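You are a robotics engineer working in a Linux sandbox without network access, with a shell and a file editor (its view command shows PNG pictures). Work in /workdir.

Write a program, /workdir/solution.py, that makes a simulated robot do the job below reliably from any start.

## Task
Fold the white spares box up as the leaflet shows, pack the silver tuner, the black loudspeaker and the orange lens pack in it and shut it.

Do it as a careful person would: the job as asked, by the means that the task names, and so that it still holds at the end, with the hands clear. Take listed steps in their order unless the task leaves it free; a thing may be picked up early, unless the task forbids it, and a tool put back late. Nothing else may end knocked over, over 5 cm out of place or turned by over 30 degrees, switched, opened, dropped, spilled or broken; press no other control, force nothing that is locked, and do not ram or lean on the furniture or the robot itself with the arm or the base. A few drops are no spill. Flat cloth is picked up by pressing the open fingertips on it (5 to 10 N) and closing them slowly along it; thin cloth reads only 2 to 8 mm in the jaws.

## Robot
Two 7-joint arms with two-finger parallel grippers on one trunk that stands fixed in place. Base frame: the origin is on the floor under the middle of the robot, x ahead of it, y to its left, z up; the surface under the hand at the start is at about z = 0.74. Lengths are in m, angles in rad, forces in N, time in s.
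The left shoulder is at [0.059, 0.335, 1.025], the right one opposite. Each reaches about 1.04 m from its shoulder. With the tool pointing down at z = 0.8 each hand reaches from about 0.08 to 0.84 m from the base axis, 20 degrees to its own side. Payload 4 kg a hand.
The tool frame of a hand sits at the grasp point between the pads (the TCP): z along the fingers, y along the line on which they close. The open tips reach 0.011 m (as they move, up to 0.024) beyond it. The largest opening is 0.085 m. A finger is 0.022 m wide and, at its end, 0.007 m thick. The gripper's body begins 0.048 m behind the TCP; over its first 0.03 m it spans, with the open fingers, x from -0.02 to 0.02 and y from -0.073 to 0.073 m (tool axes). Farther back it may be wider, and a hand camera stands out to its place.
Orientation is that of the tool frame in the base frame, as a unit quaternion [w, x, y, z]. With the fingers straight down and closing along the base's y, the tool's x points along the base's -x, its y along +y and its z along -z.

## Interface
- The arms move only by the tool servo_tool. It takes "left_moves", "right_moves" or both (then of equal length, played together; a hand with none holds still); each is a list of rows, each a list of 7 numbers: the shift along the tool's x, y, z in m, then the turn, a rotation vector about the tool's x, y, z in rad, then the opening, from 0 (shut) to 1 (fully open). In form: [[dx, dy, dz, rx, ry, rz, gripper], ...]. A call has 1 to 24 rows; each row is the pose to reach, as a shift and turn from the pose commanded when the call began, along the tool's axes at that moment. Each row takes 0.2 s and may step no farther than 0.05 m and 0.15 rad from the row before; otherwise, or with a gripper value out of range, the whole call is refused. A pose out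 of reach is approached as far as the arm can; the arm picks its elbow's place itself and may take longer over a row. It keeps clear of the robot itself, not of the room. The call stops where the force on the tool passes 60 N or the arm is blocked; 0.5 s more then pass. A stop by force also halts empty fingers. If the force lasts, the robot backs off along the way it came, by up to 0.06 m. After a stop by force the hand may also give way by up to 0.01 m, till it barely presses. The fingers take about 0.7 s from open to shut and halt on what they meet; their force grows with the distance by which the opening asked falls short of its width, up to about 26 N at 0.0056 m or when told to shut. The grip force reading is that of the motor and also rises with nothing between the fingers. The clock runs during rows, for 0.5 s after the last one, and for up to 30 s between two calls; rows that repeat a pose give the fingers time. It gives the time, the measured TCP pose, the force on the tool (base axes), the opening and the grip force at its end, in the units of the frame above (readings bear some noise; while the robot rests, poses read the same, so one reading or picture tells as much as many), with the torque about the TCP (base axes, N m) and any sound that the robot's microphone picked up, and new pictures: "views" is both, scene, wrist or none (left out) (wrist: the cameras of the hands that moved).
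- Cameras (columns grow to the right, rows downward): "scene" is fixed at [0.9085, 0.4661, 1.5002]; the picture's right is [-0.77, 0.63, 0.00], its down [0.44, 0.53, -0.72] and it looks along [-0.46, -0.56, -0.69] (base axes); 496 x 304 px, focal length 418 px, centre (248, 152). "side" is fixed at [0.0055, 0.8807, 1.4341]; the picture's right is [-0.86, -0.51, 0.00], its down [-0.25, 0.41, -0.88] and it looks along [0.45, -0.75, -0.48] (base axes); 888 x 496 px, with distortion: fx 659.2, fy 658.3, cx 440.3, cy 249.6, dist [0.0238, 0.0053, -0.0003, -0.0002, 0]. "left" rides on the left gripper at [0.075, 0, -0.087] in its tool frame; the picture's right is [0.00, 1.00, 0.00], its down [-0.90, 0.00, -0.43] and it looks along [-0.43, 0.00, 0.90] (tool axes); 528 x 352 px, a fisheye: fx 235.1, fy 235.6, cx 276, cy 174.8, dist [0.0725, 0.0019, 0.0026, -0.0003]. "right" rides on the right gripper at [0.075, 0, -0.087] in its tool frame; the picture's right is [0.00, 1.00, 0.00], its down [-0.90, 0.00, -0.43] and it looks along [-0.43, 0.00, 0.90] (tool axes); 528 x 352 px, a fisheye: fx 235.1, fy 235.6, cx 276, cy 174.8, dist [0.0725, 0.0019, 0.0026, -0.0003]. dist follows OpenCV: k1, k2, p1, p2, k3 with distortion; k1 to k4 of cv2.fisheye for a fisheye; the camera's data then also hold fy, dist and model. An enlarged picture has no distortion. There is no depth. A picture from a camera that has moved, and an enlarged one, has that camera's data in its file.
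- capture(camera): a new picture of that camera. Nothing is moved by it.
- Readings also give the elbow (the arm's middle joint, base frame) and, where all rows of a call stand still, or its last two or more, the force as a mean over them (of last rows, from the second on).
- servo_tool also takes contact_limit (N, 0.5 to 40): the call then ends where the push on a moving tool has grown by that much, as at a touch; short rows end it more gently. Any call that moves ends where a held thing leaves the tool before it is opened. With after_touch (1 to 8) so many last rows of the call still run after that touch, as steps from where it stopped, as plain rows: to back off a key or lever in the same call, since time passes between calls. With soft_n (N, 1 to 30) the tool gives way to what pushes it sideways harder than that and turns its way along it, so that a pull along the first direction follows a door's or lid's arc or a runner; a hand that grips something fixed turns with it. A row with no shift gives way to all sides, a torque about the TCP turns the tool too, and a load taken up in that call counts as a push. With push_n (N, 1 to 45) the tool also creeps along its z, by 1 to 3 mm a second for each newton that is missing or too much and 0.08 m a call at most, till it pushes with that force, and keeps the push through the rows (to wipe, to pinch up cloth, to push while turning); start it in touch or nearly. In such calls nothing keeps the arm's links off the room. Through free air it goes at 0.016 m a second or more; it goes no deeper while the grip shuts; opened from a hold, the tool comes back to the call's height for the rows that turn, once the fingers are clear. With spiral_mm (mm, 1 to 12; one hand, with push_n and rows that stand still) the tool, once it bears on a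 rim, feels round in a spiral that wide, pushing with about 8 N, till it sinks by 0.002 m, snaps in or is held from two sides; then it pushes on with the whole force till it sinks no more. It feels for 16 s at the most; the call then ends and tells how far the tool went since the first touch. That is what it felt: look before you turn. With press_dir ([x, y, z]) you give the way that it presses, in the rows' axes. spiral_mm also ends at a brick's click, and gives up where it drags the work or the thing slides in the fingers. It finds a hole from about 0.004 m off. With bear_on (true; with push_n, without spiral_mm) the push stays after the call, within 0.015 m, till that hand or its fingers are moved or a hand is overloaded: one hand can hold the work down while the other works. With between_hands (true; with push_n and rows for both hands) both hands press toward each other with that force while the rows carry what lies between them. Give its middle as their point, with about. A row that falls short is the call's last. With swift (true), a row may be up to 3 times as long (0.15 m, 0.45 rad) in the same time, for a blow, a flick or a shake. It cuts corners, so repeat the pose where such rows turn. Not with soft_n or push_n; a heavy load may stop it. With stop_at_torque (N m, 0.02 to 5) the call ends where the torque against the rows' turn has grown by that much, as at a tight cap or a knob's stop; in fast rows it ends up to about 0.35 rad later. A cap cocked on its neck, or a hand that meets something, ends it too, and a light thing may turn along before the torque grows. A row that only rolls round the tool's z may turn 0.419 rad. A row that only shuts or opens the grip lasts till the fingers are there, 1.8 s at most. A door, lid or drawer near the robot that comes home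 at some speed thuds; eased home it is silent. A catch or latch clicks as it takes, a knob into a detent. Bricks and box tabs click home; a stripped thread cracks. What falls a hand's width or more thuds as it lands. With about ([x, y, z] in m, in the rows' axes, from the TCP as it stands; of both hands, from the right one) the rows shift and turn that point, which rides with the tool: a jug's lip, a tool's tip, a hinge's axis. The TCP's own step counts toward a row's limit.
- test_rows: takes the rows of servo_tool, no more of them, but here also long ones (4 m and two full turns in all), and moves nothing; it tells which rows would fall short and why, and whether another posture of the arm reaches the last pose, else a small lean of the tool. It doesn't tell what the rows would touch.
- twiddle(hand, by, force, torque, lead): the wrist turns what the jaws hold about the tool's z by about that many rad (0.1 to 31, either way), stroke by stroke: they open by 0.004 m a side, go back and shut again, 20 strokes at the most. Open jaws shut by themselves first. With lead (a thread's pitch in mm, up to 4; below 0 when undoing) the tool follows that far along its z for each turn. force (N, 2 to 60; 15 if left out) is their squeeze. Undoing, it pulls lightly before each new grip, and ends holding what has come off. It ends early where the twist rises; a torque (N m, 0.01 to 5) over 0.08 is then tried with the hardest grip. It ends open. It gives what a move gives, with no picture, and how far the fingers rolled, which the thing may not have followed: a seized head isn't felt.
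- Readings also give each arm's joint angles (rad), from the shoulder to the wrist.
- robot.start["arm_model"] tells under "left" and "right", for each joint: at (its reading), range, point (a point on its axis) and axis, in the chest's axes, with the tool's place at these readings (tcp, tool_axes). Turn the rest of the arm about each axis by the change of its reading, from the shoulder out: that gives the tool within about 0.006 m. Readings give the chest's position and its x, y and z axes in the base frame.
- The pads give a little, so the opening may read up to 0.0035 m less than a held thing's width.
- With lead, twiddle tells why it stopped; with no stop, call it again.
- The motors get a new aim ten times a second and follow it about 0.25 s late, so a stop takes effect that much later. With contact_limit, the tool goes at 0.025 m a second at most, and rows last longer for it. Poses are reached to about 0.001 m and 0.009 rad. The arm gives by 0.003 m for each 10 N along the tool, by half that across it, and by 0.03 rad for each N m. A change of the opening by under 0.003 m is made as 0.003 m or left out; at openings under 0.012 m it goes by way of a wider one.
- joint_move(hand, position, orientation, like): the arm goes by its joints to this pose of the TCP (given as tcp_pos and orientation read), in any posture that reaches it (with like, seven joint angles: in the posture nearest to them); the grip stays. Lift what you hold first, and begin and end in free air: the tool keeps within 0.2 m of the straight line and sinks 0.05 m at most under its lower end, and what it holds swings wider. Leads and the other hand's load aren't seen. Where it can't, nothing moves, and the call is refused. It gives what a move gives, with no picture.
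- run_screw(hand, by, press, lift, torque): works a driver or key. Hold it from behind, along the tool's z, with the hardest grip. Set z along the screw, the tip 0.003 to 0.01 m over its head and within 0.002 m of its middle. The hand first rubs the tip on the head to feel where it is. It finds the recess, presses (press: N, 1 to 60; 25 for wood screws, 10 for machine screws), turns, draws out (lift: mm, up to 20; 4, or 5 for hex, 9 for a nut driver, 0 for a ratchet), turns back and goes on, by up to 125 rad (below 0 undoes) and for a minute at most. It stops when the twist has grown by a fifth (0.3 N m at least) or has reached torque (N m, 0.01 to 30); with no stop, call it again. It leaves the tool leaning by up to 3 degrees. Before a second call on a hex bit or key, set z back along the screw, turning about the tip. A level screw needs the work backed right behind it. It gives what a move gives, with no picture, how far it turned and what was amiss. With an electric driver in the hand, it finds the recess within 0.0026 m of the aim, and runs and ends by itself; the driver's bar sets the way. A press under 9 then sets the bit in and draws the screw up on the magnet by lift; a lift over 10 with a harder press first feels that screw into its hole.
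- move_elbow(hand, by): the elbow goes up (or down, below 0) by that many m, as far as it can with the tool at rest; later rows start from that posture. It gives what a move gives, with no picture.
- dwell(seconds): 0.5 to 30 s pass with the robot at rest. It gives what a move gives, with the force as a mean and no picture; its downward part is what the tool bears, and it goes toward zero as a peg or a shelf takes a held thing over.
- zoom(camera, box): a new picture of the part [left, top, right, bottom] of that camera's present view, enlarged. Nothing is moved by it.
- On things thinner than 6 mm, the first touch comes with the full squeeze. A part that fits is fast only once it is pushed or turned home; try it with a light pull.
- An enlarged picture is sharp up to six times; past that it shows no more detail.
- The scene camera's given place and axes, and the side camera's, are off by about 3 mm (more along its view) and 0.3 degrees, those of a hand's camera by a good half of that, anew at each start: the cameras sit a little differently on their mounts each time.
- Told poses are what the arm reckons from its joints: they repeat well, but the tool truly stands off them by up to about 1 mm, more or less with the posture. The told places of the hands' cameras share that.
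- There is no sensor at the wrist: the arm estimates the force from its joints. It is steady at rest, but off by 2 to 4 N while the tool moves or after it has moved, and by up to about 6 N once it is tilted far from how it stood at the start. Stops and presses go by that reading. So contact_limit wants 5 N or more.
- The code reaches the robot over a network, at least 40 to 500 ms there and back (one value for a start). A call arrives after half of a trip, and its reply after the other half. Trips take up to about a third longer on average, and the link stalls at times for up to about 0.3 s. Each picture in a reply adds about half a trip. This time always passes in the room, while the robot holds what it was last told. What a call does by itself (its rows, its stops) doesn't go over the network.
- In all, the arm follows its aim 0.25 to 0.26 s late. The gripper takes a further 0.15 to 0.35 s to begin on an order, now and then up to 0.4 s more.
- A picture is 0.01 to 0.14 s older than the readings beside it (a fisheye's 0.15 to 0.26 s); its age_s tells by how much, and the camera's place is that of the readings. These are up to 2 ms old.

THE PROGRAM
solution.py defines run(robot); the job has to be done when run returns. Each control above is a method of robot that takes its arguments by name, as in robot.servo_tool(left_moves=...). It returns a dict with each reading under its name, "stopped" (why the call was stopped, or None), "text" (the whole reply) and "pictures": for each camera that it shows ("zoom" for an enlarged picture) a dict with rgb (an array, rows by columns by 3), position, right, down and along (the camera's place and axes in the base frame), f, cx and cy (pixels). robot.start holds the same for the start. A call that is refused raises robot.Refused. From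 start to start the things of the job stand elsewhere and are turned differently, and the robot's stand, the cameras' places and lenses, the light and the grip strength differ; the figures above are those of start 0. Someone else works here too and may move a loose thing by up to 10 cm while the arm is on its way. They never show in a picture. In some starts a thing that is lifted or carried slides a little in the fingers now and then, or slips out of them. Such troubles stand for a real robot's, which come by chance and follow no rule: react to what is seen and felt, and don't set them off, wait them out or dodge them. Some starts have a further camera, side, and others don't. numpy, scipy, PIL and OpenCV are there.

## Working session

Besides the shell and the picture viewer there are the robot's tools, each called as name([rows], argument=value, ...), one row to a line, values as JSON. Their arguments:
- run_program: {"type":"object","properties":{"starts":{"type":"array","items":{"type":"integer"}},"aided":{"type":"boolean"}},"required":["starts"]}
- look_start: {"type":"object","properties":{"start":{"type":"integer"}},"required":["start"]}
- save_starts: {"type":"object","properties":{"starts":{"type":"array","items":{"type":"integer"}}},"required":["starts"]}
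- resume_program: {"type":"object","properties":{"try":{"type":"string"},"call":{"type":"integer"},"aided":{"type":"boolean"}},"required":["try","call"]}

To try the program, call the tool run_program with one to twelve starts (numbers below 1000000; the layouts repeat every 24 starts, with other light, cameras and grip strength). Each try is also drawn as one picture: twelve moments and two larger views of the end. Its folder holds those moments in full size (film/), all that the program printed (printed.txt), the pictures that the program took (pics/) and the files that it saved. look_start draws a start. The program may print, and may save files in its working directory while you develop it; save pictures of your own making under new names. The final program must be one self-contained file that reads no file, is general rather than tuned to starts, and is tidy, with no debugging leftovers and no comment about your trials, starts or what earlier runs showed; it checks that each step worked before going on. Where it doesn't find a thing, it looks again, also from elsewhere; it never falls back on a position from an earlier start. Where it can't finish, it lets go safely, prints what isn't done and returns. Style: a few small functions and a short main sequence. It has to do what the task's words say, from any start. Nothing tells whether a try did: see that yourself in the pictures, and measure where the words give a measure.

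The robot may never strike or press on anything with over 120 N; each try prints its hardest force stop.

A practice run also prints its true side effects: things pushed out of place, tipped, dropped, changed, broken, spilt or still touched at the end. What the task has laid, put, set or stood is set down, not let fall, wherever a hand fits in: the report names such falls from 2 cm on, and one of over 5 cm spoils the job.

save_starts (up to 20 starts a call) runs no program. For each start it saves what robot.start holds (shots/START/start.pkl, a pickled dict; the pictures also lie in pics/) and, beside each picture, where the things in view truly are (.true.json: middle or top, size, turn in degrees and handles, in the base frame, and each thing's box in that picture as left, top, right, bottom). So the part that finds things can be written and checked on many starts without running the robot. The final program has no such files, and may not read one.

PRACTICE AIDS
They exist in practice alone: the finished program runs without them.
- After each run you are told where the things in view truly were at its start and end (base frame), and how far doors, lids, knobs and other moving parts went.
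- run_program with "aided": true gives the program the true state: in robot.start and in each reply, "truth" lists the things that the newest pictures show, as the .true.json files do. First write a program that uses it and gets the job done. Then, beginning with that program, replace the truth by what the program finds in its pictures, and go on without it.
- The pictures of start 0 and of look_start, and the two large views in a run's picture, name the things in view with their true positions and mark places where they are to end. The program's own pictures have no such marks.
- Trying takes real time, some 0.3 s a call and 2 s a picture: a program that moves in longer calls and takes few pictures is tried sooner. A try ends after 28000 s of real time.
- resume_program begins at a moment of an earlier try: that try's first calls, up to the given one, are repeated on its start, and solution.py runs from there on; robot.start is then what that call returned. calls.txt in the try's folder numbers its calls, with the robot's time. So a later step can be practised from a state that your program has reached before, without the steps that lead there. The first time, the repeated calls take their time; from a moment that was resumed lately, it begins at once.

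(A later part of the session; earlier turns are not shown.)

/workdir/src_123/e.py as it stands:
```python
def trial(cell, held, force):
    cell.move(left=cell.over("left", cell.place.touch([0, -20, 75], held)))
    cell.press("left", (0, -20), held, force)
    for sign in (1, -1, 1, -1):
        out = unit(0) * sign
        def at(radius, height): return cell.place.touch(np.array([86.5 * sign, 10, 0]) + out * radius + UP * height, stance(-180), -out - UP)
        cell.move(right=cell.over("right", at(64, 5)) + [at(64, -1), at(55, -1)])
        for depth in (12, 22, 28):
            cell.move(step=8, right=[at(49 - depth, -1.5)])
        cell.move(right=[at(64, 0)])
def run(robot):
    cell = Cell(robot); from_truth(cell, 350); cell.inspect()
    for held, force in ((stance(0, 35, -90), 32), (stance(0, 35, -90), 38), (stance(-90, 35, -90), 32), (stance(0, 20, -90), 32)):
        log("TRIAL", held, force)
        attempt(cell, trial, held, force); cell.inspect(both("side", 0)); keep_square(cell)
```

```bash
cd /workdir && cat src/p4_steps.py
```

```text
# ---------------------------------------------------------------- moving the box

def between(start, goal, share):
    return Place(start.x + (goal.x - start.x) * share, start.y + (goal.y - start.y) * share,
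                 start.yaw + wrap(goal.yaw - start.yaw) * share)


def slide_blank(cell, goal):
    """Slides the flat blank over the table, with a corner of each open fingertip resting in one of its slots."""
    def pose(share, height):
        return opened(between(cell.place, goal, share).touch([0, -76.3, height], stance(-90, 40, 90)), OPEN)

    cell.move(right=cell.over("right", pose(0, 60)))
    cell.confirm("right")
    cell.move(right=[pose(0, 6)])
    cell.seek("right", pose(0, 6))
    cell.move(step=15, right=[pose(0, -9)] * 2)
    cell.move(step=15, right=[pose(share, -9) for share in (0.25, 0.5, 0.75, 1, 1)])
    cell.move(right=[shifted(cell.aim["right"], (pose(1, 0)[:3] - cell.tip("right")) * [1, 1, 0])])
    cell.box.update(x=goal.x, y=goal.y, yaw=goal.yaw)


def slide_tray(cell, goal):
    """Slides the tray over the table by its front wall or, while that is still down, by its near side."""
    spot, camera = ((87, 0), -90) if cell.flat() else ((0, -78.5), 0)

    def pose(share, opening, height=25):
        return between(cell.place, goal, share).pose([*spot, height], stance(camera), opening)

    if cell.flat():
        cell.stand_back()
    cell.move(left=cell.over("left", pose(0, 35, 75)))
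    cell.confirm("right")
    cell.move(left=[pose(0, 35), pose(0, 0), pose(0, 0), pose(0, 0)])
    try:
        cell.move(step=20, carrying=True, left=[pose(share, 0) for share in (0.5, 1, 1)])
    finally:
        cell.move(left=[opened(cell.aim["left"], 35)] * 3)
    cell.box.update(x=goal.x, y=goal.y, yaw=goal.yaw)


def work_place(cell):
    """Where the box stands square to the robot, with room for the arms between it, the things and the wall."""
    x = cell.edge + (160 if cell.edge < 420 else 100)
    if len(cell.packed) == len(THINGS):
        return Place(x, max(cell.box["y"], cell.end + 720), 180)
    y, room, breadth = (-135, 265, 230) if cell.flat() else (-20, 170, 200)
    for thing in cell.things.values():
        if abs(thing["x"] - x) < breadth:
            y = min(y, thing["y"] - room * np.sqrt(1 - ((thing["x"] - x) / breadth) ** 2))
    return Place(x, y, 180)


# ---------------------------------------------------------------- folding

OFF_MIDDLE = -15  # the left hand works the front here, which leaves room for the right one beside it
# y and z of the inner pad's tip and the hand's lean: round the fold, down past the wall's edge, then up to the front
ROLL = ((-42, 62, 35), (-41, 49, 33), (-44, 38, 27), (-50, 29, 20), (-56, 21, 14), (-56, 12, 8), (-55, 4, 0),
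        (-57, 6, 0), (-60, 8, -2), (-64, 10, -3), (-68, 12, -4), (-73, 11, -5))


def fold(cell, name, to, stay=0):
    """The right hand folds a flat panel up and on past the angle at which it is to stand, while the left holds."""
    _, crease, bearing, outline = PANELS[name]
    out = unit(bearing)
    length = max(np.subtract(outline, crease) @ out[:2])
    middle = np.array([crease[0], crease[1] or {"side": 10, "wing": 210}[name.split()[1]], 0.0])
    upright = stance(-270 if name == "flap" else -180)
    leaning = stance(upright[0], 20 * (name != "flap"), 90)

    def at(radius, height, held=upright):
        return cell.place.touch(middle + out * radius + UP * height, held, -out - UP)

    def arc(angle, radius, held=upright):
        return at(radius * cos(angle) + HALF_CARD * sin(angle),
                  radius * sin(angle) + HALF_CARD * (1 - cos(angle)), held)

    cell.move(right=cell.over("right", at(length + 15, 5)))
    middle += out * crack(cell, at, length, turn(UP, cell.box["yaw"]) @ out)
    radius = length - 10
    cell.move(step=12, right=[at(length + 5, 2), at(length - 5, 3), at(length - 9, 9), at(length - 16, 16)]
              + [arc(angle, radius) for angle in (50, 70)]
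              + [arc(angle, radius, leaning) for angle in np.linspace(90, to, 6)])
    cell.seek("right", arc(to, radius, leaning))
    if stay:
        cell.wait(stay)
    cell.move(right=[arc(angle, radius, leaning) for angle in np.linspace(to, 85, 4)[1:]]
              + [at(10, 70, leaning), cell.place.pose([0, middle[1] + 70, 100], leaning)])


def crack(cell, at, length, out):
    """Presses on the edge of a flat panel and lifts it by friction, so that a finger then fits under it.

    Gives how much farther out than expected the edge was met; no edge is met where the panel is already up.
    """
    for force in (18, 21, 24):
        cell.move(right=[at(length + 15, 5), at(length + 15, -1), at(length + 6, -1)])
        pose = at(length - 12, -1)
        for _ in range(5):
            cell.move(step=4, right=[pose])
            offset = (cell.tip("right") - at(length, 0)[:3]) @ out
            lacking, height = force - cell.force("right") @ out, cell.tip("right")[2]
            if offset < -10:
                return 0
            if lacking < 1.5 and height < 0.6:
                break
            pose = shifted(pose, -out * np.clip(0.8 * lacking, 0, 8) - UP * max(0, height + 0.3))
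        radius = length - cell.give("right") @ out
        cell.move(step=12, right=[at(offset + radius * cos(angle), radius * sin(angle)) for angle in (15, 35, 55)])
        lifted = np.linalg.norm(cell.give("right")) > 2.5
        cell.move(step=20, right=[at(offset + length * 0.7 + 8, length * 0.7 + 5), at(offset + length + 8, 8)])
        if lifted:
            return offset
    raise Trouble("an edge could not be lifted")


def sweep_ear(cell, hand, name, held, to=166):
    """Shut fingertips sweep an ear round its upright crease."""
    x, y = SIGN[name.split()[0]], 1 if "back" in name else -1
    finger = np.vstack([TIP_CORNERS, TIP_CORNERS * [0.64, 2.1, 1] - UP * 15]) @ tool_axes(held).T
    way = []
    for angle in [-75, -40, *np.linspace(0, to, 10)]:
        along, push = np.array([-x * sin(angle), y * cos(angle), 0]), np.array([-x * cos(angle), -y * sin(angle), 0])
        lead = np.exp(finger @ push / 2)
        point = np.array([x * 89, y * 78.3, 0]) + along * 42 - push * HALF_CARD - lead @ finger / lead.sum()
        way.append(cell.place.pose([*point[:2], 9 - finger[:4, 2].min()], held))
    cell.move(**{hand: cell.over(hand, way[0])})
    cell.move(step=20, **{hand: way[1:] + way[-1:]})
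    cell.move(**{hand: way[-2:-6:-1] + [raised(way[-5], 80)]})


def hold(cell, hand, spot, held):
    cell.move(**{hand: cell.over(hand, cell.place.touch([*spot, 75], held))})
    cell.confirm("right")
    cell.press(hand, spot, held)


def hold_base(cell, hand):
    hold(cell, hand, *(((0, -20), stance(0, 35, -90)) if hand == "left" else ((OFF_MIDDLE, 40), stance(-270, 15, 90))))


def raise_sides(cell, names):
    hold_base(cell, "left")
    for name in names:
        fold(cell, name, 163)


def turn_back_ears(cell, names):
    hold_base(cell, "left")
    for name in names:
        sweep_ear(cell, "right", name, stance(-180, 8, 90))


def turn_front_ears(cell, names):
    """Sweeping an ear bends its side outwards, so the side is then pushed upright again."""
    held = stance(0, 8, -90)
    hold_base(cell, "right")
    for name in names:
        sweep_ear(cell, "left", name, held)
        out = SIGN[name.split()[0]] * unit(0)
        outside, upright = (cell.place.touch(out * x + [0, -40, 40], held, -out) for x in (110, 85))
        cell.move(left=cell.over("left", outside) + [upright] * 2)
        cell.move(left=[outside])


def astride(cell, y, z, lean, opening, inset=0):
    """The left hand, leaning to the front, with the tip of its inner pad at (y, z)."""
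    across = np.array([0, cos(lean), sin(lean)])
    return cell.place.pose([OFF_MIDDLE, y, z] - across * (opening / 2 + inset), stance(180, lean, -90), opening)


def raise_front(cell):
    """The left hand lifts the free edge by friction, then gets under it and raises the front wall."""
    def edge(y, z):
        return cell.place.touch([OFF_MIDDLE, y, z], stance(270), unit(90) - UP)

    if cell.box["front wall"] < 25:
        cell.move(left=cell.over("left", edge(-194, 15)))
        cell.move(step=8, left=[edge(-192, 6), edge(-190, -1.5), edge(-173.5, -2), edge(-173.5, -2)])
        cell.move(step=6, left=[edge(*point) for point in ((-172.5, 14), (-168, 26), (-160, 36), (-153, 39))])
        cell.move(left=[edge(-175, 25), edge(-195, 25)] + [astride(cell, -192, z, 35, 0, 5) for z in (25, 10)])
    else:
        cell.move(left=cell.over("left", astride(cell, -160, 10, 35, 0, 5)))
    cell.move(step=10, left=[astride(cell, y, z, 35, opening, 5) for y, z, opening in (
        (-160, 10, 0), (-152, 24, 0), (-141, 46, 0), (-118, 64, 30), (-94, 72, 52), (-68, 76, 52), (-50, 74, 52))])


def beside_fold(cell):
    return cell.place.pose([95, 10, 90], stance(-270, 12, 0))


def seat_tabs(cell):
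    """The right hand leaves the base and presses down on the rolled wall."""
    def on_fold(height):
        return cell.place.touch([69, -77, height], stance(-270, 30, 0))

    cell.release()
    cell.move(right=[raised(cell.aim["right"], 80), beside_fold(cell), on_fold(75), on_fold(58)])
    for depth in (45, 38, 31, 24, 17):
        cell.move(step=4, right=[on_fold(depth)] * 2)
        if cell.force("right")[2] > 34:
            return


def roll_front(cell, _):
    """The left hand rolls the inner wall over the ears and holds it there while the right one presses its tabs home."""
    hold_base(cell, "right")
    raise_front(cell)
    try:
        for y, z, lean in ROLL:
            opening = (y + 83.2 + max(lean / 20, -0.6 * lean)) / cos(lean)
            cell.move(step=5, left=[astride(cell, y, z, lean, opening)] * 2)
        cell.move(left=[astride(cell, -77, 9, -5, 8)] * 3)
        if cell.width("left") > 20:
            raise Trouble("the inner wall has jammed between the jaws")
        seat_tabs(cell)
    finally:
        cell.move(left=[cell.place.pose([OFF_MIDDLE, -78, 12], stance(180), OPEN)] * 5)
    cell.move(right=[raised(cell.measured("right"), 80), beside_fold(cell)])


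# ---------------------------------------------------------------- the lid

def behind(cell, point, normal, lean):
    """The right hand's shut fingertips, leaning to the right, against a face of the lid or the back wall."""
    return cell.place.touch(point, stance(-180, lean, 90), normal)


def raise_back(cell, _, tilt=45):
    """The left hand tips the tray by its front wall, and the right one folds the back wall up from below."""
    pivot = np.array([0, -83.0, 0])

    def pinch(angle, opening=0, height=20):
        return cell.place.pose(pivot + turn(unit(0), angle) @ [0, 4.5, height], stance(0, angle, -90), opening)

    def wall(angle, lean, gap=0):
        point = on_panel("back wall", [0, 109.5, -HALF_CARD - gap], {"back wall": angle})
        return behind(cell, pivot + turn(unit(0), tilt) @ (point - pivot), turn(unit(0), angle + tilt) @ UP, lean)

    cell.move(left=cell.over("left", pinch(0, 35, 75)))
    cell.confirm("right")
    cell.move(left=[pinch(0, 35)] + [pinch(0)] * 3, right=[cell.place.pose([0, 350, 110], stance(-180, 15, 90))])
    try:
        if cell.width("left") < 5:
            raise Trouble("the front wall was missed")
        cell.move(carrying=True, left=[pinch(angle) for angle in np.linspace(0, tilt, 9)[1:]])
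        cell.move(carrying=True, right=[cell.place.pose([0, 190, 110], stance(-180, 50, 90)), wall(0, 72, 22)])
        way = [wall(angle, 72 - 0.65 * angle) for angle in (0, 15, 30, 45, 60, 75, 93)]
        cell.move(step=12, carrying=True, right=way + way[-1:])
        cell.move(right=way[-2:2:-1] + [wall(45, 40, 60)])
    finally:
        cell.move(right=[cell.place.pose([0, 350, 200], stance(-180, 14, 90))])
        cell.move(left=[pinch(angle) for angle in np.linspace(tilt, 0, 9)] + [pinch(0)] + [pinch(0, 30)] * 3)


def press_front(cell):
    """Presses the front wall's rolled top down, so that its tabs sit fully home."""
    rim = cell.place.pose([0, -77, 52], stance(0))
    cell.move(left=cell.over("left", raised(rim, 60)))
    cell.move(step=4, left=[shifted(rim, -UP * 22)] * 3)


def fold_lid_panels(cell, names):
    """The left hand pins the lid to the table, and the right one folds its wings and its flap."""
    held = stance(0, 35, -90)

    def on_lid(angle):
        return cell.place.touch([0, 81.5 + 113.5 * cos(angle), 113.5 * sin(angle) + 3], held)

    cell.confirm("right")
    cell.move(left=cell.over("left", on_lid(cell.box["back wall"] + 25), 120),
              right=[cell.place.pose([0, 340, 200], stance(-180, 10, 90))])
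    cell.move(step=15, left=[on_lid(angle) for angle in np.linspace(cell.box["back wall"], 1, 4)])
    cell.press("left", (0, 195), held)
    try:
        for name in names:
            fold(cell, name, *((102, 0) if name == "flap" else (171, 4)))
    finally:
        cell.release()
        cell.move(right=[raised(cell.measured("right"), 90), cell.place.pose([0, 350, 150], stance(-180, 10, 90))])
        cell.move(step=15, left=[on_lid(angle) for angle in (0, 10, 20, 30, 45, 60)])


# ---------------------------------------------------------------- packing and shutting

SQUEEZE = 6  # the opening asked of jaws that hold a thing


def gaping(grip):
    return opened(grip, grip[6] + 28 if grip[6] < 45 else OPEN)


def finger_room(cell, name, grip):
    """How far the fingers, gaping round a thing, keep from the box's walls and from the other things; 14 is plenty."""
    fingers = grip[:3] + np.outer([-0.5, 0.5], tool_axes(grip[3:6])[:, 1]) * gaping(grip)[6]

    def outside(place, length, width, *_):
        return (abs(place.local(fingers)[:, :2]) - [length / 2, width / 2]).max(axis=1)

    others = [thing for other, thing in cell.things.items() if other != name]
    return min(14, *abs(outside(cell.place, 174, 158)) - 15,
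               *(outside(place_of(thing), *thing["size"]).min() for thing in others))


def grip_on(cell, name):
    """The left hand's pose on a thing: upright, across it if there is room; far off, leaning about the jaws' line."""
    thing, (length, width, _) = cell.things[name], THINGS[name][0]
    spot = np.array([thing["x"], thing["y"], thing["z"] + 4.0])
    grips = [WORLD.pose(spot + unit(thing["yaw"] + 90) * aside, stance(wrap(thing["yaw"] + across, 180)), size)
             for across, size, aside in ((0, width, 0), (90, length, 0), (90, length, 8), (90, length, -8))]
    if cell.reaches("left", grips[0]):
        return max(grips, key=lambda grip: finger_room(cell, name, grip))
    away = np.degrees(np.arctan2(*(spot - SHOULDER["left"])[1::-1]))
    camera = away + wrap(thing["yaw"] - away, 90)
    for lean in range(5, 55):
        pose = WORLD.pose(spot + UP * 10 * sin(lean), stance(camera, lean, camera + 180),
                          width if abs(wrap(camera - thing["yaw"], 180)) < 45 else length)
        if cell.reaches("left", raised(pose, 45)):
            return pose
    raise Unfinished(f"the {name} lies out of reach")


def grasp(cell, grip):
    """Comes down round a thing, as far as its neighbours allow, and grips it; gives the pose of the grip."""
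    cell.move(left=cell.over("left", raised(gaping(grip), 60), 75))
    cell.move(step=8, gently=True, left=[gaping(grip)])
    height = cell.tip("left")[2]
    if height > 27:
        raise Trouble("a finger came down on something")
    if height > grip[2] + 7:
        grip = raised(grip, height + 2)
        cell.move(left=[gaping(grip)])
    cell.move(left=[opened(grip, SQUEEZE)] * 5)
    if not cell.holds("left"):
        raise Trouble("nothing is in the jaws")
    return grip


def take_to(cell, goal, height):
    """Carries the thing in the left hand by way of the box's front to the goal, and lowers it till it bears."""
    front = np.array([*cell.place.world([0, -130, height]), *goal[3:]])
    cell.move(step=25, carrying=True, left=[raised(cell.aim["left"], height), front, raised(goal, height)])
    cell.confirm("right")
    cell.move(step=8, carrying=True, gently=True, left=[goal])
    if cell.tip("left")[2] > height - 39:
        raise Trouble("something is in the way")
    if not cell.holds("left"):
        raise Trouble("the thing has slipped")


def clear_spot(cell, name, grip):
    """The pose that sets a thing down in front of the box, in easy reach and away from all else."""
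    def merit(spot):
        return np.linalg.norm(cell.wrist("left", WORLD.pose(spot, stance(0)))) < WRIST_REACH - 30, cell.table.room(spot)

    height = grip[2] - cell.things[name]["z"] - 2
    spots = [cell.place.world([x, y, height]) for y in (-165, -145, -195, -225) for x in (0, -35, 35, -70, -105, -140)]
    return np.array([*max(spots, key=merit), *grip[3:]])


def move_thing(cell, name):
    """Puts a thing in its place in the box or, from a grip that doesn't fit in there, down in front of the box."""
    grip = grip_on(cell, name)
    fits = not grip[4:6].any() and grip[6] < 45
    goal = cell.place.pose([*THINGS[name][1], 5], stance(180)) if fits else clear_spot(cell, name, grip)
    cell.handled.add(name)
    grip = opened(grasp(cell, grip), SQUEEZE)
    height = grip[2] + 66
    try:
        take_to(cell, opened(goal, SQUEEZE), height)
    except Trouble:
        if cell.holds("left"):
            cell.move(step=25, carrying=True, left=cell.over("left", raised(grip, height), height))
            cell.move(step=8, gently=True, left=[grip])
        raise
    if fits:
        cell.packed.add(name)


def carry(cell, name):
    """Takes a last look at a thing on the table and moves it."""
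    cell.move(left=cell.over("left", opened(raised(grip_on(cell, name), 75), OPEN)))
    cell.confirm("right")
    seen = cell.fit_thing(cell.photo("left"), name, cell.things[name])
    if not seen or apart(seen, cell.things[name]) > 20:
        raise Trouble(f"the {name} is no longer where it was")
    cell.things[name] = seen
    move_thing(cell, name)


def shut(cell):
    """The right hand swings the lid over; the left one backs the tray, tucks the flap in and presses the lid down."""
    def lid(wall, angle, along, lean, gap=0):
        point = on_panel("lid", [0, 130.5 + along, -HALF_CARD - gap], {"back wall": wall, "lid": angle})
        return behind(cell, point, turn(unit(0), wall + angle) @ UP, lean)

    def front(y, z, lean=12):
        held = stance(270, lean, -90)
        return cell.place.pose([0, y, z] + tool_axes(held)[:, 0] * 11, held)

    cell.move(left=cell.over("left", front(-112, 70, 25)))
    cell.confirm("right")
    cell.move(left=[front(-108, 25, 25)],
              right=cell.over("right", cell.place.pose([0, 335, 45], stance(-180, 25, 90)), 150))
    cell.move(left=[front(-84, 25, 25)],
              right=[cell.place.pose([0, 290, 40], stance(-180, 45, 90)), lid(24, 0, 145, 58, 18)])
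    cell.move(step=20, right=[lid(35, 0, 145, 58), lid(45, 0, 140, 60), lid(55, 0, 130, 62), lid(60, 0, 80, 62),
                              lid(65, 0, 45, 58)])
    cell.move(step=10, right=[lid(78, 0, 40, 52), lid(89, 0, 40, 45), lid(89, 15, 40, 45), lid(89, 30, 42, 40),
                              lid(89, 45, 45, 30), lid(89, 58, 48, 30), lid(89, 72, 50, 30)])
    cell.seek("right", lid(90, 73, 50, 30), 15)
    cell.move(left=[front(-125, 25, 25), front(-125, 56)])
    cell.move(step=8, left=[front(-67, 56)] * 2)
    cell.move(step=4, right=[lid(90, 85, 50, 30)] * 2)
    cell.seek("right", lid(90, 83, 50, 30), 22, 4)
    cell.move(left=[front(-95, 58), front(-95, 100), front(-50, 100), front(-50, 85)])
    cell.move(step=8, gently=True, left=[front(-50, 51)])
    if cell.tip("left")[2] > 52:
        raise Trouble("the lid has not gone all the way down")
```

```bash
cd /workdir && cat src/p1_arms.py src/p5_main.py
```

```text
"""Folds the spares box, packs it and shuts it.

Lengths are in mm and angles in degrees; heights count from the table top.
The box's frame lies in the middle of its base: +y points to the lid, -y to the
front, and +x to the side that faces the robot once the box is squared up.
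A pose is [tip x, y, z, camera's bearing, lean x, lean y, opening].
"""
import contextlib
import re

import cv2
import numpy as np
from scipy.spatial.transform import Rotation

TABLE = np.array([0, 0, 740.0])
UP = np.array([0, 0, 1.0])
HANDS = ("left", "right")
SHOULDER = {"left": np.array([59, 335, 285.0]), "right": np.array([59, -335, 285.0])}
WRIST_STOP = {"left": 145, "right": 215}
WRIST_BACK, WRIST_FOLD, WRIST_REACH = 334, 250, 722
READY = {"left": ([0.49, 0.22, 1.0], [-0.2, 0.5, -0.6, 1.5, 0.3, 1.2, 2.7]),
         "right": ([0.48, -0.21, 1.0], [-0.3, 0.5, -0.9, 1.5, 0.4, 1.3, 2.5])}
OPEN = 85
TIP_CORNERS = np.array([[x, y, 0.0] for x in (-11, 11) for y in (-7, 7)])


class Trouble(Exception):
    """A move did not go as meant; the step may be tried again."""


class Unfinished(Exception):
    """A step could not be done."""


# ---------------------------------------------------------------- geometry

def cos(angle):
    return np.cos(np.radians(angle))


def sin(angle):
    return np.sin(np.radians(angle))


def unit(bearing):
    return np.array([cos(bearing), sin(bearing), 0.0])


def turn(axis, angle):
    return Rotation.from_rotvec(np.asarray(axis, float) * angle, degrees=True).as_matrix()


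def wrap(angle, period=360):
    return (angle + period / 2) % period - period / 2


def stance(camera, lean=0, towards=0):
    """A hand with its camera at one bearing and its wrist leaning towards another."""
    return np.array([camera, *lean * unit(towards)[:2]])


def tool_axes(held):
    camera, lean_x, lean_y = held
    return turn([-lean_y, lean_x, 0], 1) @ turn(UP, camera) @ np.diag([1, -1, -1])


def stance_of(axes):
    up = -axes[:, 2]
    lean = np.degrees(np.arccos(np.clip(up[2], -1, 1)))
    towards = np.degrees(np.arctan2(up[1], up[0]))
    camera = turn(unit(towards + 90), -lean) @ axes[:, 0]
    return stance(np.degrees(np.arctan2(camera[1], camera[0])), lean, towards)


def tip_length(opening):
    """How far the fingertips reach beyond the TCP."""
    return np.sqrt(57.15 ** 2 - (opening / 2 - 4.9) ** 2) - 32.6


def shifted(pose, by):
    return np.array([*pose[:3] + by, *pose[3:]])


def raised(pose, height):
    return np.array([*pose[:2], max(pose[2], height), *pose[3:]])


def opened(pose, opening):
    return np.array([*pose[:6], min(opening, OPEN)])


class Place:
    """A frame on the table."""

    def __init__(self, x=0.0, y=0.0, yaw=0.0):
        self.x, self.y, self.yaw = x, y, yaw

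    def world(self, points):
        return np.asarray(points, float) @ turn(UP, self.yaw).T + [self.x, self.y, 0]

    def local(self, points):
        return (np.asarray(points, float) - [self.x, self.y, 0]) @ turn(UP, self.yaw)

    def pose(self, tip, held, opening=0):
        lean = turn(UP, self.yaw)[:2, :2] @ held[1:]
        return np.array([*self.world(tip), held[0] + self.yaw, *lean, opening])

    def touch(self, point, held, push=-UP):
        """The pose in which shut fingertips, going along push, meet the point with their leading edge."""
        corners = TIP_CORNERS @ tool_axes(held).T
        lead = np.exp(corners @ push)
        return self.pose(point - lead @ corners / lead.sum(), held)


WORLD = Place()


# ---------------------------------------------------------------- arms

class Arms:
    def __init__(self, robot):
        self.robot, self.reading = robot, robot.start
        self.aim = {hand: self.measured(hand, self.width(hand)) for hand in HANDS}

    def width(self, hand):
        return min(OPEN, self.reading[hand + "_gripper_width"] * 1000)

    def holds(self, hand):
        return self.width(hand) > self.aim[hand][6] + 6

    def force(self, hand):
        return np.array(self.reading[hand + "_contact_force"])

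    def measured(self, hand, opening=None):
        opening = self.aim[hand][6] if opening is None else opening
        axes = Rotation.from_quat(np.roll(self.reading[hand + "_orientation"], -1)).as_matrix()
        tcp = np.array(self.reading[hand + "_tcp_pos"]) * 1000 - TABLE
        return self.unwound(hand, [*tcp + axes[:, 2] * tip_length(opening), *stance_of(axes), opening])

    def tip(self, hand):
        return self.measured(hand)[:3]

    def give(self, hand):
        """How far the tip is pushed off its aim."""
        return self.tip(hand) - self.aim[hand][:3]

    @staticmethod
    def unwound(hand, pose):
        """The same pose, with the bearing counted from the stop of that wrist."""
        pose = np.array(pose, float)
        pose[3] = (pose[3] - WRIST_STOP[hand]) % 360 + WRIST_STOP[hand]
        return pose

    @staticmethod
    def wrist(hand, pose):
        """Where the wrist is, from the shoulder."""
        return pose[:3] - tool_axes(pose[3:6])[:, 2] * WRIST_BACK - SHOULDER[hand]

    def reaches(self, hand, pose):
        return np.linalg.norm(self.wrist(hand, pose)) <= WRIST_REACH

    def eased(self, hand, pose):
        """The pose, leaning towards the shoulder or away from it as far as the arm needs to reach it."""
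        pose = self.unwound(hand, pose)
        for _ in range(100):
            wrist = self.wrist(hand, pose)
            lacking = np.clip(np.linalg.norm(wrist), WRIST_FOLD, WRIST_REACH) - np.linalg.norm(wrist)
            if not lacking:
                break
            pose[4:6] += 0.5 * np.sign(lacking) * wrist[:2] / np.linalg.norm(wrist[:2])
        return pose

    def get_ready(self):
        """Takes both arms to the posture from which their wrists turn as far as the job needs."""
        for hand, (position, joints) in READY.items():
            self.reading = self.robot.joint_move(hand=hand, position=position, orientation=[0, 0, 1, 0], like=joints)
            self.aim[hand] = self.measured(hand)

    def rows(self, ways, step):
        """The poses of the ways, cut into steps that the arms take together."""
        last, rows = {hand: self.aim[hand] for hand in ways}, []
        for i in range(max(map(len, ways.values()))):
            goal = {hand: self.eased(hand, way[min(i, len(way) - 1)]) for hand, way in ways.items()}
            gaps = [goal[hand] - last[hand] for hand in ways]
            count = int(max(max(np.linalg.norm(gap[:3]) / step, np.linalg.norm(gap[3:6]) / 7) for gap in gaps)) + 1
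            for share in np.arange(1, count + 1) / count:
                rows.append({hand: (last[hand] + (goal[hand] - last[hand]) * share, goal[hand][6]) for hand in ways})
            last = goal
        return rows

    def relative(self, hand, pose, opening):
        """A pose as a row of servo_tool."""
        aim = self.aim[hand]
        base, axes = tool_axes(aim[3:6]), tool_axes(pose[3:6])
        shift = pose[:3] - axes[:, 2] * tip_length(pose[6]) - aim[:3] + base[:, 2] * tip_length(aim[6])
        spin = Rotation.from_matrix(base.T @ axes).as_rotvec()
        return [float(value) for value in (*shift @ base / 1000, *spin, opening / OPEN)]

    def move(self, step=32, carrying=False, gently=False, **ways):
        """Takes one hand or both through lists of poses, at most step mm in a row."""
        rows, options = self.rows(ways, step), {"contact_limit": 10} if gently else {}
        while rows:
            part = rows[:24]
            moves = {hand + "_moves": [self.relative(hand, *row[hand]) for row in part] for hand in part[0]}
            self.reading = self.robot.servo_tool(**moves, **options)
            text, stopped = self.reading["text"], self.reading["stopped"]
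            if not stopped and "out of reach" not in text:
                self.aim.update({hand: pose for hand, (pose, _) in part[-1].items()})
                rows = rows[24:]
                continue
            done = max(0, int((re.findall(r"row (\d+)", text) or [1])[0]) - 1)
            before = {hand: (pose, pose[6]) for hand, pose in self.aim.items()}
            rows = [{**before, **row} for row in rows[min(done, len(rows) - 1):]]
            self.aim.update({hand: self.measured(hand, rows[0][hand][1]) for hand in (HANDS if stopped else ways)})
            lost = "left the tool" in (stopped or "")
            if gently and not lost:
                return
            if carrying or not lost:
                raise Trouble(stopped or "a pose is out of reach")

    def seek(self, hand, pose, limit=30, tries=3):
        """Makes up for the give of the arm, until the tip is at the pose or the force at the limit."""
        for _ in range(tries):
            error = pose[:3] - self.tip(hand)
            if np.linalg.norm(error) < 1.2 or np.linalg.norm(self.force(hand)) > limit:
                return
            self.move(**{hand: [shifted(self.aim[hand], error)] * 2})

    def over(self, hand, pose, height=85):
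        """A way to the pose that keeps the tip at that height or above."""
        way = [raised(self.aim[hand], height), raised(pose, height), pose]
        return way[int(self.aim[hand][2] >= height):len(way) - int(pose[2] >= height)]

    def wait(self, seconds):
        self.reading = self.robot.dwell(seconds=seconds)

    def settle(self):
        """With both hands in free air, takes the places where they come to rest as their aims."""
        self.wait(0.5)
        self.aim = {hand: self.measured(hand) for hand in HANDS}

    def bulk(self):
        """Balls (centre, radius) that cover both arms."""
        balls = []
        for hand in HANDS:
            pose = self.measured(hand, self.width(hand))
            tip, axes, jaw = pose[:3], tool_axes(pose[3:6]), pose[6] / 2
            parts = [((0, side * (jaw + out), -back), size) for side in (-1, 1)
                     for out, back, size in ((3, 8, 15), (8, 25, 17), (14, 45, 20))]
            parts += [((0, side * (30 + jaw / 2), -70), 27) for side in (-1, 0, 1)]
            parts += [((0, 0, -back), 50) for back in range(110, 340, 35)]
            parts += [((70, 0, -115), 40), ((55, 0, -185), 55)]
            balls += [(tip + axes @ offset, size) for offset, size in parts]
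            elbow = np.array(self.reading[hand + "_elbow"]) * 1000 - TABLE
            balls += [(centre, 60) for centre in np.linspace(tip - axes[:, 2] * WRIST_BACK, elbow, 8)]
        return balls


# ---------------------------------------------------------------- the job

def attempt(cell, action, *arguments):
    """Does the action and takes the hands off the box; tells whether it went through."""
    try:
        action(cell, *arguments)
        return True
    except Trouble as trouble:
        print(f"{action.__name__}: {trouble}")
        return False
    finally:
        cell.let_go()


def off(cell, place, distance, angle):
    """Whether the box is farther than that from the place."""
    return apart(cell.box, vars(place)) > distance or abs(wrap(cell.box["yaw"] - place.yaw)) > angle


def square_up(cell):
    """Slides the box to where both hands reach all of it."""
    cell.home = work_place(cell)
    for _ in range(5):
        if not off(cell, cell.home, 12, 3):
            return
        attempt(cell, slide_blank if cell.box["near side"] < 60 else slide_tray, cell.home)
        cell.inspect()
    raise Unfinished("the box would not slide to where both hands reach it")


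def keep_square(cell):
    if off(cell, cell.home, 45, 12):
        square_up(cell)


def ensure(cell, action, goals, also):
    """Repeats the action till the panels stand as they should.

    goals: {panel: (least angle, usual angle)}; also: usual angles of other panels that the action moves.
    """
    pending, usual = list(goals), {**{name: angle for name, (_, angle) in goals.items()}, **also}
    for _ in range(5):
        keep_square(cell)
        attempt(cell, action, pending)
        cell.inspect(usual)
        pending = [name for name, (least, _) in goals.items() if cell.box[name] < least]
        if not pending:
            cell.box.update(usual)
            return
    raise Unfinished("the box's " + " and ".join(pending) + " would not fold")


def both(panel, value):
    return {f"{side} {panel}": value for side in SIGN}


def find_all(cell):
    cell.survey()
    attempt(cell, Cell.calibrate)
    cell.inspect()
    square_up(cell)


def fold_tray(cell):
    ensure(cell, raise_sides, both("side", (78, 87)), {**both("front ear", -40), **both("back ear", -40)})
    ensure(cell, turn_back_ears, both("back ear", (25, 86)), both("side", 85))
    ensure(cell, turn_front_ears, both("front ear", (25, 88)), both("side", 89))
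    ensure(cell, roll_front, {"front wall": (72, 90)}, {"wall top": 88, "inner wall": 90})


def fold_lid(cell):
    square_up(cell)
    ensure(cell, raise_back, {"back wall": (15, 26)}, {})
    attempt(cell, press_front)
    ensure(cell, fold_lid_panels, {**both("wing", (87, 98)), "flap": (26, 52)}, {"back wall": 23})


def retrieve(cell, name, earlier):
    """Takes up a thing that has dropped into the box since that earlier look; one that won't come stays there."""
    for tries_left in (3, 2, 1, 0):
        cell.inspect()
        dropped = cell.newcomer(earlier, name)
        if not dropped:
            return
        cell.things[name] = dropped
        cell.stand_back()
        if tries_left and attempt(cell, move_thing, name):
            return
    cell.packed.add(name)


def pack(cell):
    """Packs the things in their order; one that keeps giving trouble waits till its neighbours are gone."""
    failures, name, earlier = dict.fromkeys(THINGS, 0), None, None
    for _ in range(20):
        loose = [name for name in THINGS if name not in cell.packed]
        if not loose:
            return
        cell.stand_back()
        cell.search(loose)
        if name in loose and name not in cell.things:
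            retrieve(cell, name, earlier)
            name = None
        elif not cell.things:
            break
        elif off(cell, cell.home, 45, 12) or cell.box["y"] > work_place(cell).y + 25:
            square_up(cell)
        else:
            name = min((name for name in loose if name in cell.things), key=lambda name: failures[name] // 3)
            earlier = cell.look
            failures[name] += not attempt(cell, carry, name)
        cell.inspect()
    raise Unfinished("not packed: " + ", ".join(loose))


def close(cell):
    square_up(cell)
    attempt(cell, press_front)
    for _ in range(5):
        keep_square(cell)
        pressed = attempt(cell, shut)
        cell.inspect({"back wall": 88, "lid": 92, "flap": 88})
        if pressed and cell.box["back wall"] + cell.box["lid"] > 171:
            return
    raise Unfinished("the lid would not stay down")


def run(robot):
    cell = Cell(robot)
    steps = [(find_all, "squaring up the blank"), (fold_tray, "folding the tray"), (fold_lid, "folding the lid"),
             (pack, "packing"), (close, "shutting the box")]
    try:
        while steps:
            steps[0][0](cell)
            steps.pop(0)
        print("The box is folded, packed and shut.")
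    except (Trouble, Unfinished, robot.Refused) as problem:
        print(f"Stopped: {problem}. Not done: " + ", ".join(words for _, words in steps))
        with contextlib.suppress(Trouble, robot.Refused):
            cell.let_go()
```

```bash
cd /workdir && cat src/p3_cell.py; ls runs/135_start93 runs/135_start93/film; cat tools/build.sh; cat src/e.py | head -60; ls src tools
```

```text
# ---------------------------------------------------------------- the work cell

WHOLE_TABLE = (150, -800), (1050, 480)


class Cell(Arms):
    """The arms, with what is known of the box and the things."""

    def __init__(self, robot):
        super().__init__(robot)
        self.box, self.things, self.edge, self.end = dict.fromkeys(PANELS, 0.0), {}, 0, 0
        self.mounting = {hand: np.zeros(3) for hand in HANDS}
        self.holder, self.home, self.look, self.table = None, None, None, None
        self.handled, self.packed = set(), set()

    @property
    def place(self):
        """The box's frame; a held box goes along with the holding finger."""
        x, y = 0, 0
        if self.holder:
            x, y = (self.tip(self.holder["hand"]) - self.holder["from"])[:2]
        return Place(self.box["x"] + x, self.box["y"] + y, self.box["yaw"])

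    def flat(self):
        """Whether the front of the box still lies open."""
        return self.box["front wall"] < 72

    def photo(self, hand):
        """Takes a picture; gives a function that lays it out on a patch of the table."""
        picture = self.robot.capture(camera=hand)["pictures"][hand]
        balls, mounting = self.bulk(), tool_axes(self.measured(hand)[3:6]) @ self.mounting[hand]
        return lambda low, high, cell: View(picture, balls, low, high, cell, mounting, self.edge + 4)

    def fit_box(self, photo, guesses, steps):
        """The state that explains the photo best, starting from each guess, and how well it agrees."""
        eye = photo(*WHOLE_TABLE, 8).eye
        ground = np.vstack([on_ground(eye, face) for guess in guesses for face in box_faces(guess)])
        view = photo(ground.min(axis=0) - 45, ground.max(axis=0) + 45, 0.8)
        card = view.card()
        state, _ = max((view.fit(card, box_faces, guess, steps) for guess in guesses), key=lambda fit: fit[1])
        return state, view.agreement(card, box_faces(state))

    def overlook(self, panels):
        """The pose from which the right hand's camera sees the whole box, and these panels against the table."""
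        middle = 70 if self.flat() else 170 if "flap" in panels or self.box["lid"] > 45 else 90
        lean = np.clip((self.box["x"] - 480) / 3.5, 6, 22)
        return self.place.pose([20 + 3.6 * lean, middle, 200], stance(-180, lean, 0))

    def aside(self):
        """Where the left hand waits."""
        return self.place.pose([0, -270, 150], stance(40, 15, -90))

    def stand_back(self):
        """Takes the right hand behind the lid, from where its camera still sees the box."""
        self.move(right=self.over("right", self.place.pose([0, 335, 200], stance(-180, 10, 90))))

    def inspect(self, expected=None):
        """Looks at the box from above and measures its place and the angles of the panels named."""
        expected = expected or {}
        steps = {"x": 4, "y": 4, "yaw": 2, **dict.fromkeys(expected, 12)}
        before, self.box = self.box, {**self.box, **expected}
        for _ in range(3):
            self.move(left=self.over("left", self.aside()), right=self.over("right", self.overlook(expected)))
            self.settle()
            photo = self.photo("right")
            shapes = [{**self.box, **{key: before[key] + share * (expected[key] - before[key]) for key in expected}}
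                      for share in (1, 0.5, 0)]
            state, agreement = self.fit_box(photo, shapes if expected else shapes[:1], steps)
            if agreement > 0.45 and apart(state, self.box) < 40:
                self.box, self.look = state, (photo, dict(state))
                return
            view = photo(*WHOLE_TABLE, 4)
            places = likely_places(view, view.card(), box_faces, self.box, self.box["yaw"] + np.arange(-60, 61, 6))
            self.box = next((place for place in places if apart(place, before) < 160), self.box)
        raise Unfinished("the box cannot be made out")

    def confirm(self, hand):
        """Checks, just before a hand meets the box, that it is still where it was seen."""
        state, _ = self.fit_box(self.photo(hand), [self.box], {"x": 8, "y": 8})
        if apart(state, self.box) > 9:
            raise Trouble("the box has been moved")

    def calibrate(self):
        """Finds how the right camera sits on its mount, from two opposite views of the flat blank."""
        errors = []
        for camera in (170 - self.box["yaw"], -10 - self.box["yaw"]):
            self.move(right=[self.place.pose(unit(camera) * -25 + [0, 70, 220], stance(camera))])
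            state, _ = self.fit_box(self.photo("right"), [{**self.box, "z": 0}], {"x": 4, "y": 4, "yaw": 2, "z": 4})
            errors.append(np.array([state["x"], state["y"], state["z"]]))
        error = (errors[1] - errors[0] * [1, 1, -1]) / 2
        if np.linalg.norm(error) > 15:
            raise Trouble("the blank has been moved")
        self.mounting["right"] -= error @ tool_axes(self.measured("right")[3:6])

    def shapes(self, name):
        """The ways in which a thing may lie: flat or, once it has been handled, on its side."""
        length, width, height = THINGS[name][0]
        sizes = [(length, width, height), (length, height, width)]
        return [{"size": size, "z": 0} for size in sizes[:1 + (name in self.handled)]]

    def round_box(self, photo, low, high, cell):
        """A patch of the table, with the part that the box hides left out."""
        view = photo(low, high, cell)
        view.seen &= cv2.dilate(view.outline(box_faces(self.box)), np.ones((int(6 / cell) | 1,) * 2)) == 0
        return view

    def fit_thing(self, photo, name, guess):
        """The place of a thing near the guess, or None."""
        view = self.round_box(photo, (guess["x"] - 100, guess["y"] - 100), (guess["x"] + 100, guess["y"] + 100), 0.8)
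        colour = name.split()[0]
        evidence = (view.solid() + view.coloured(colour)) / 2
        for shape in self.shapes(name):
            fits = (view.fit(evidence, block_faces, {**guess, **shape, "yaw": yaw}, {"x": 6, "y": 6, "yaw": 12})
                    for yaw in range(0, 180, 45))
            state, _ = max(fits, key=lambda fit: fit[1])
            if view.shows(colour, block_faces(state)):
                return state
        return None

    def spot(self, photo, name):
        """The place of a thing that lies in full view anywhere on the table, or None."""
        view = photo(*WHOLE_TABLE, 4)
        own = np.uint8(self.round_box(photo, *WHOLE_TABLE, 4).coloured(name.split()[0]) > 0)
        hidden = ~view.seen & (view.x > self.edge + 8)
        patches = cv2.morphologyEx(own, cv2.MORPH_OPEN, np.ones((2, 2))) | hidden
        *_, sizes, middles = cv2.connectedComponentsWithStats(patches)
        guesses = [located(view.low + middle * view.cell)
                   for middle, size in zip(middles, sizes[:, cv2.CC_STAT_AREA] * view.cell ** 2) if 400 < size < 6500]
        guesses.sort(key=lambda guess: apart(guess, self.box))
        return next(filter(None, (self.fit_thing(photo, name, guess) for guess in guesses)), None)

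    def newcomer(self, earlier, name):
        """The place of a thing that has come to lie in the box since that earlier look, or None."""
        if apart(earlier[1], self.box) > 15:
            return None
        old, new = (photo((box["x"] - 110, box["y"] - 110), (box["x"] + 109.5, box["y"] + 109.5), 1)
                    for photo, box in (earlier, self.look))
        fresh = np.clip((new.edges() - cv2.dilate(old.edges(), np.ones((7, 7)))) / 0.2 - 0.2, 0, 1)
        guesses = (likely_places(new, fresh, top_edges, {**shape, "z": 3}, range(0, 180, 4), 0)[0]
                   for shape in self.shapes(name))
        fits = (new.fit(fresh, top_edges, guess, {"x": 3, "y": 3}) for guess in guesses)
        state, _ = max(fits, key=lambda fit: fit[1])
        inside = max(abs(self.place.local([state["x"], state["y"], 0]))) < 80
        return state if inside and fresh[new.outline(top_edges(state)) > 0].mean() > 0.15 else None

    def search(self, names):
        """Looks over the left part of the table from several places till these things are found."""
        self.things, self.table = {}, None
        for out, left, camera in ((190, 110, 90), (230, 0, 110), (120, 220, 90), (230, 130, 200), (130, 100, 0)):
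            if all(name in self.things for name in names):
                return
            self.move(left=self.over("left", WORLD.pose([self.edge + out, left, 260], stance(camera))))
            photo = self.photo("left")
            self.table = self.table or photo(*WHOLE_TABLE, 4)
            found = {name: self.spot(photo, name) for name in names if name not in self.things}
            self.things.update({name: state for name, state in found.items() if state})

    def survey(self):
        """Finds the table's edge, the flat blank and the things."""
        views = [View(self.robot.start["pictures"][hand], self.bulk(), *WHOLE_TABLE, 4) for hand in HANDS]
        self.get_ready()
        for x, y in ((420, -200), (600, -250), (520, -50)):
            self.move(left=[WORLD.pose([450, 250, 260], stance(180))],
                      right=[WORLD.pose([x, y, 260], stance(170), OPEN)])
            views.append(self.photo("right")(*WHOLE_TABLE, 4))
            edge, end = table_bounds(views)
            card = np.clip(sum(view.card() for view in views), -1, 1) * (views[0].x > edge)
            self.box = likely_places(views[-1], card, box_faces, self.box, range(0, 360, 6))[0]
            if card[views[-1].outline(box_faces(self.box)) > 0].mean() > 0.7:
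                self.edge, self.end = edge, end
                return self.search(THINGS)
        raise Unfinished("the flat box was not found")

    def press(self, hand, spot, held, force=32):
        """Pins the box to the table with shut fingertips, without pushing it sideways."""
        pose = self.place.touch([*spot, 3], held)
        home = (SHOULDER[hand] - pose[:3]) * [1, 1, 0]
        dive = (0.3 * home / np.linalg.norm(home) - UP) * 19
        self.move(step=20, **{hand: [shifted(pose, UP * 2), shifted(pose, dive), shifted(pose, dive)]})
        felt = self.force(hand)
        dive = dive + felt * [0.6, 0.6, 0]
        dive *= np.clip(force / max(felt[2], 1), 0.8, 35 / np.linalg.norm(dive))
        self.move(**{hand: [shifted(pose, dive)] * 2})
        self.holder = {"hand": hand, "from": self.tip(hand)}

    def release(self):
        """From now on the box no longer goes along with the finger that held it."""
        place, self.holder = self.place, None
        self.box.update(x=place.x, y=place.y)

    def let_go(self):
        """Opens jaws that hold something and takes both hands straight up, clear of the box."""
        self.release()
        for hand in HANDS:
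            if self.holds(hand):
                self.move(**{hand: [opened(self.aim[hand], self.width(hand) + 9)] * 4})
        with contextlib.suppress(Trouble):
            self.move(**{hand: [raised(self.measured(hand), z) for z in (self.tip(hand)[2] + 6, 90)] for hand in HANDS})
        self.aim.update({hand: self.measured(hand) for hand in HANDS if np.linalg.norm(self.give(hand)) > 6})


runs/135_start93:
calls.txt
film
film.png
pics
printed.txt
solution.py

runs/135_start93/film:
00_0s.png
01_24s.png
02_69s.png
03_94s.png
04_120s.png
05_177s.png
06_227s.png
07_317s.png
08_396s.png
09_492s.png
10_687s.png
11_731s.png
#!/bin/bash
# build.sh [dev|e]
cd /workdir; F="src/p1_arms.py src/p2_sight.py src/p3_cell.py src/p4_steps.py src/p5_main.py"
case "$1" in dev) F="$F src/dev.py";; e) F="$F src/dev.py src/e.py";; esac
cat $F > solution.py; python3 -c "import ast;ast.parse(open('solution.py').read())" && python3 -m pyflakes solution.py 2>/dev/null | head; wc -l solution.py
def run(robot):
    cell = Cell(robot); from_truth(cell, 450)
    for n, t in cell.robot.T.items():
        if n in cell.robot.fresh: log(n, np.round(cell.place.local(np.array(t["centre"]) * 1000 - TABLE), 1), t.get("now"))
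    show(cell, "now")
src:
dev.py
e.py
e_drop.py
p1_arms.py
p2_sight.py
p3_cell.py
p4_steps.py
p5_main.py

tools:
build.sh
cam.py
ed.py
l2.sh
lay.py
lg.sh
mont.py
names.py
off.py
pk.sh
pr.sh
rl.sh
roll.py
sm.sh
t1.py
t10.py
t11.py
t12.py
t13.py
t14.py
t15.py
t16.py
t17.py
t18.py
t19.py
t2.py
t3.py
t4.py
t5.py
t6.py
t7.py
t8.py
t9.py
top.py
truth.py
zz.py
```

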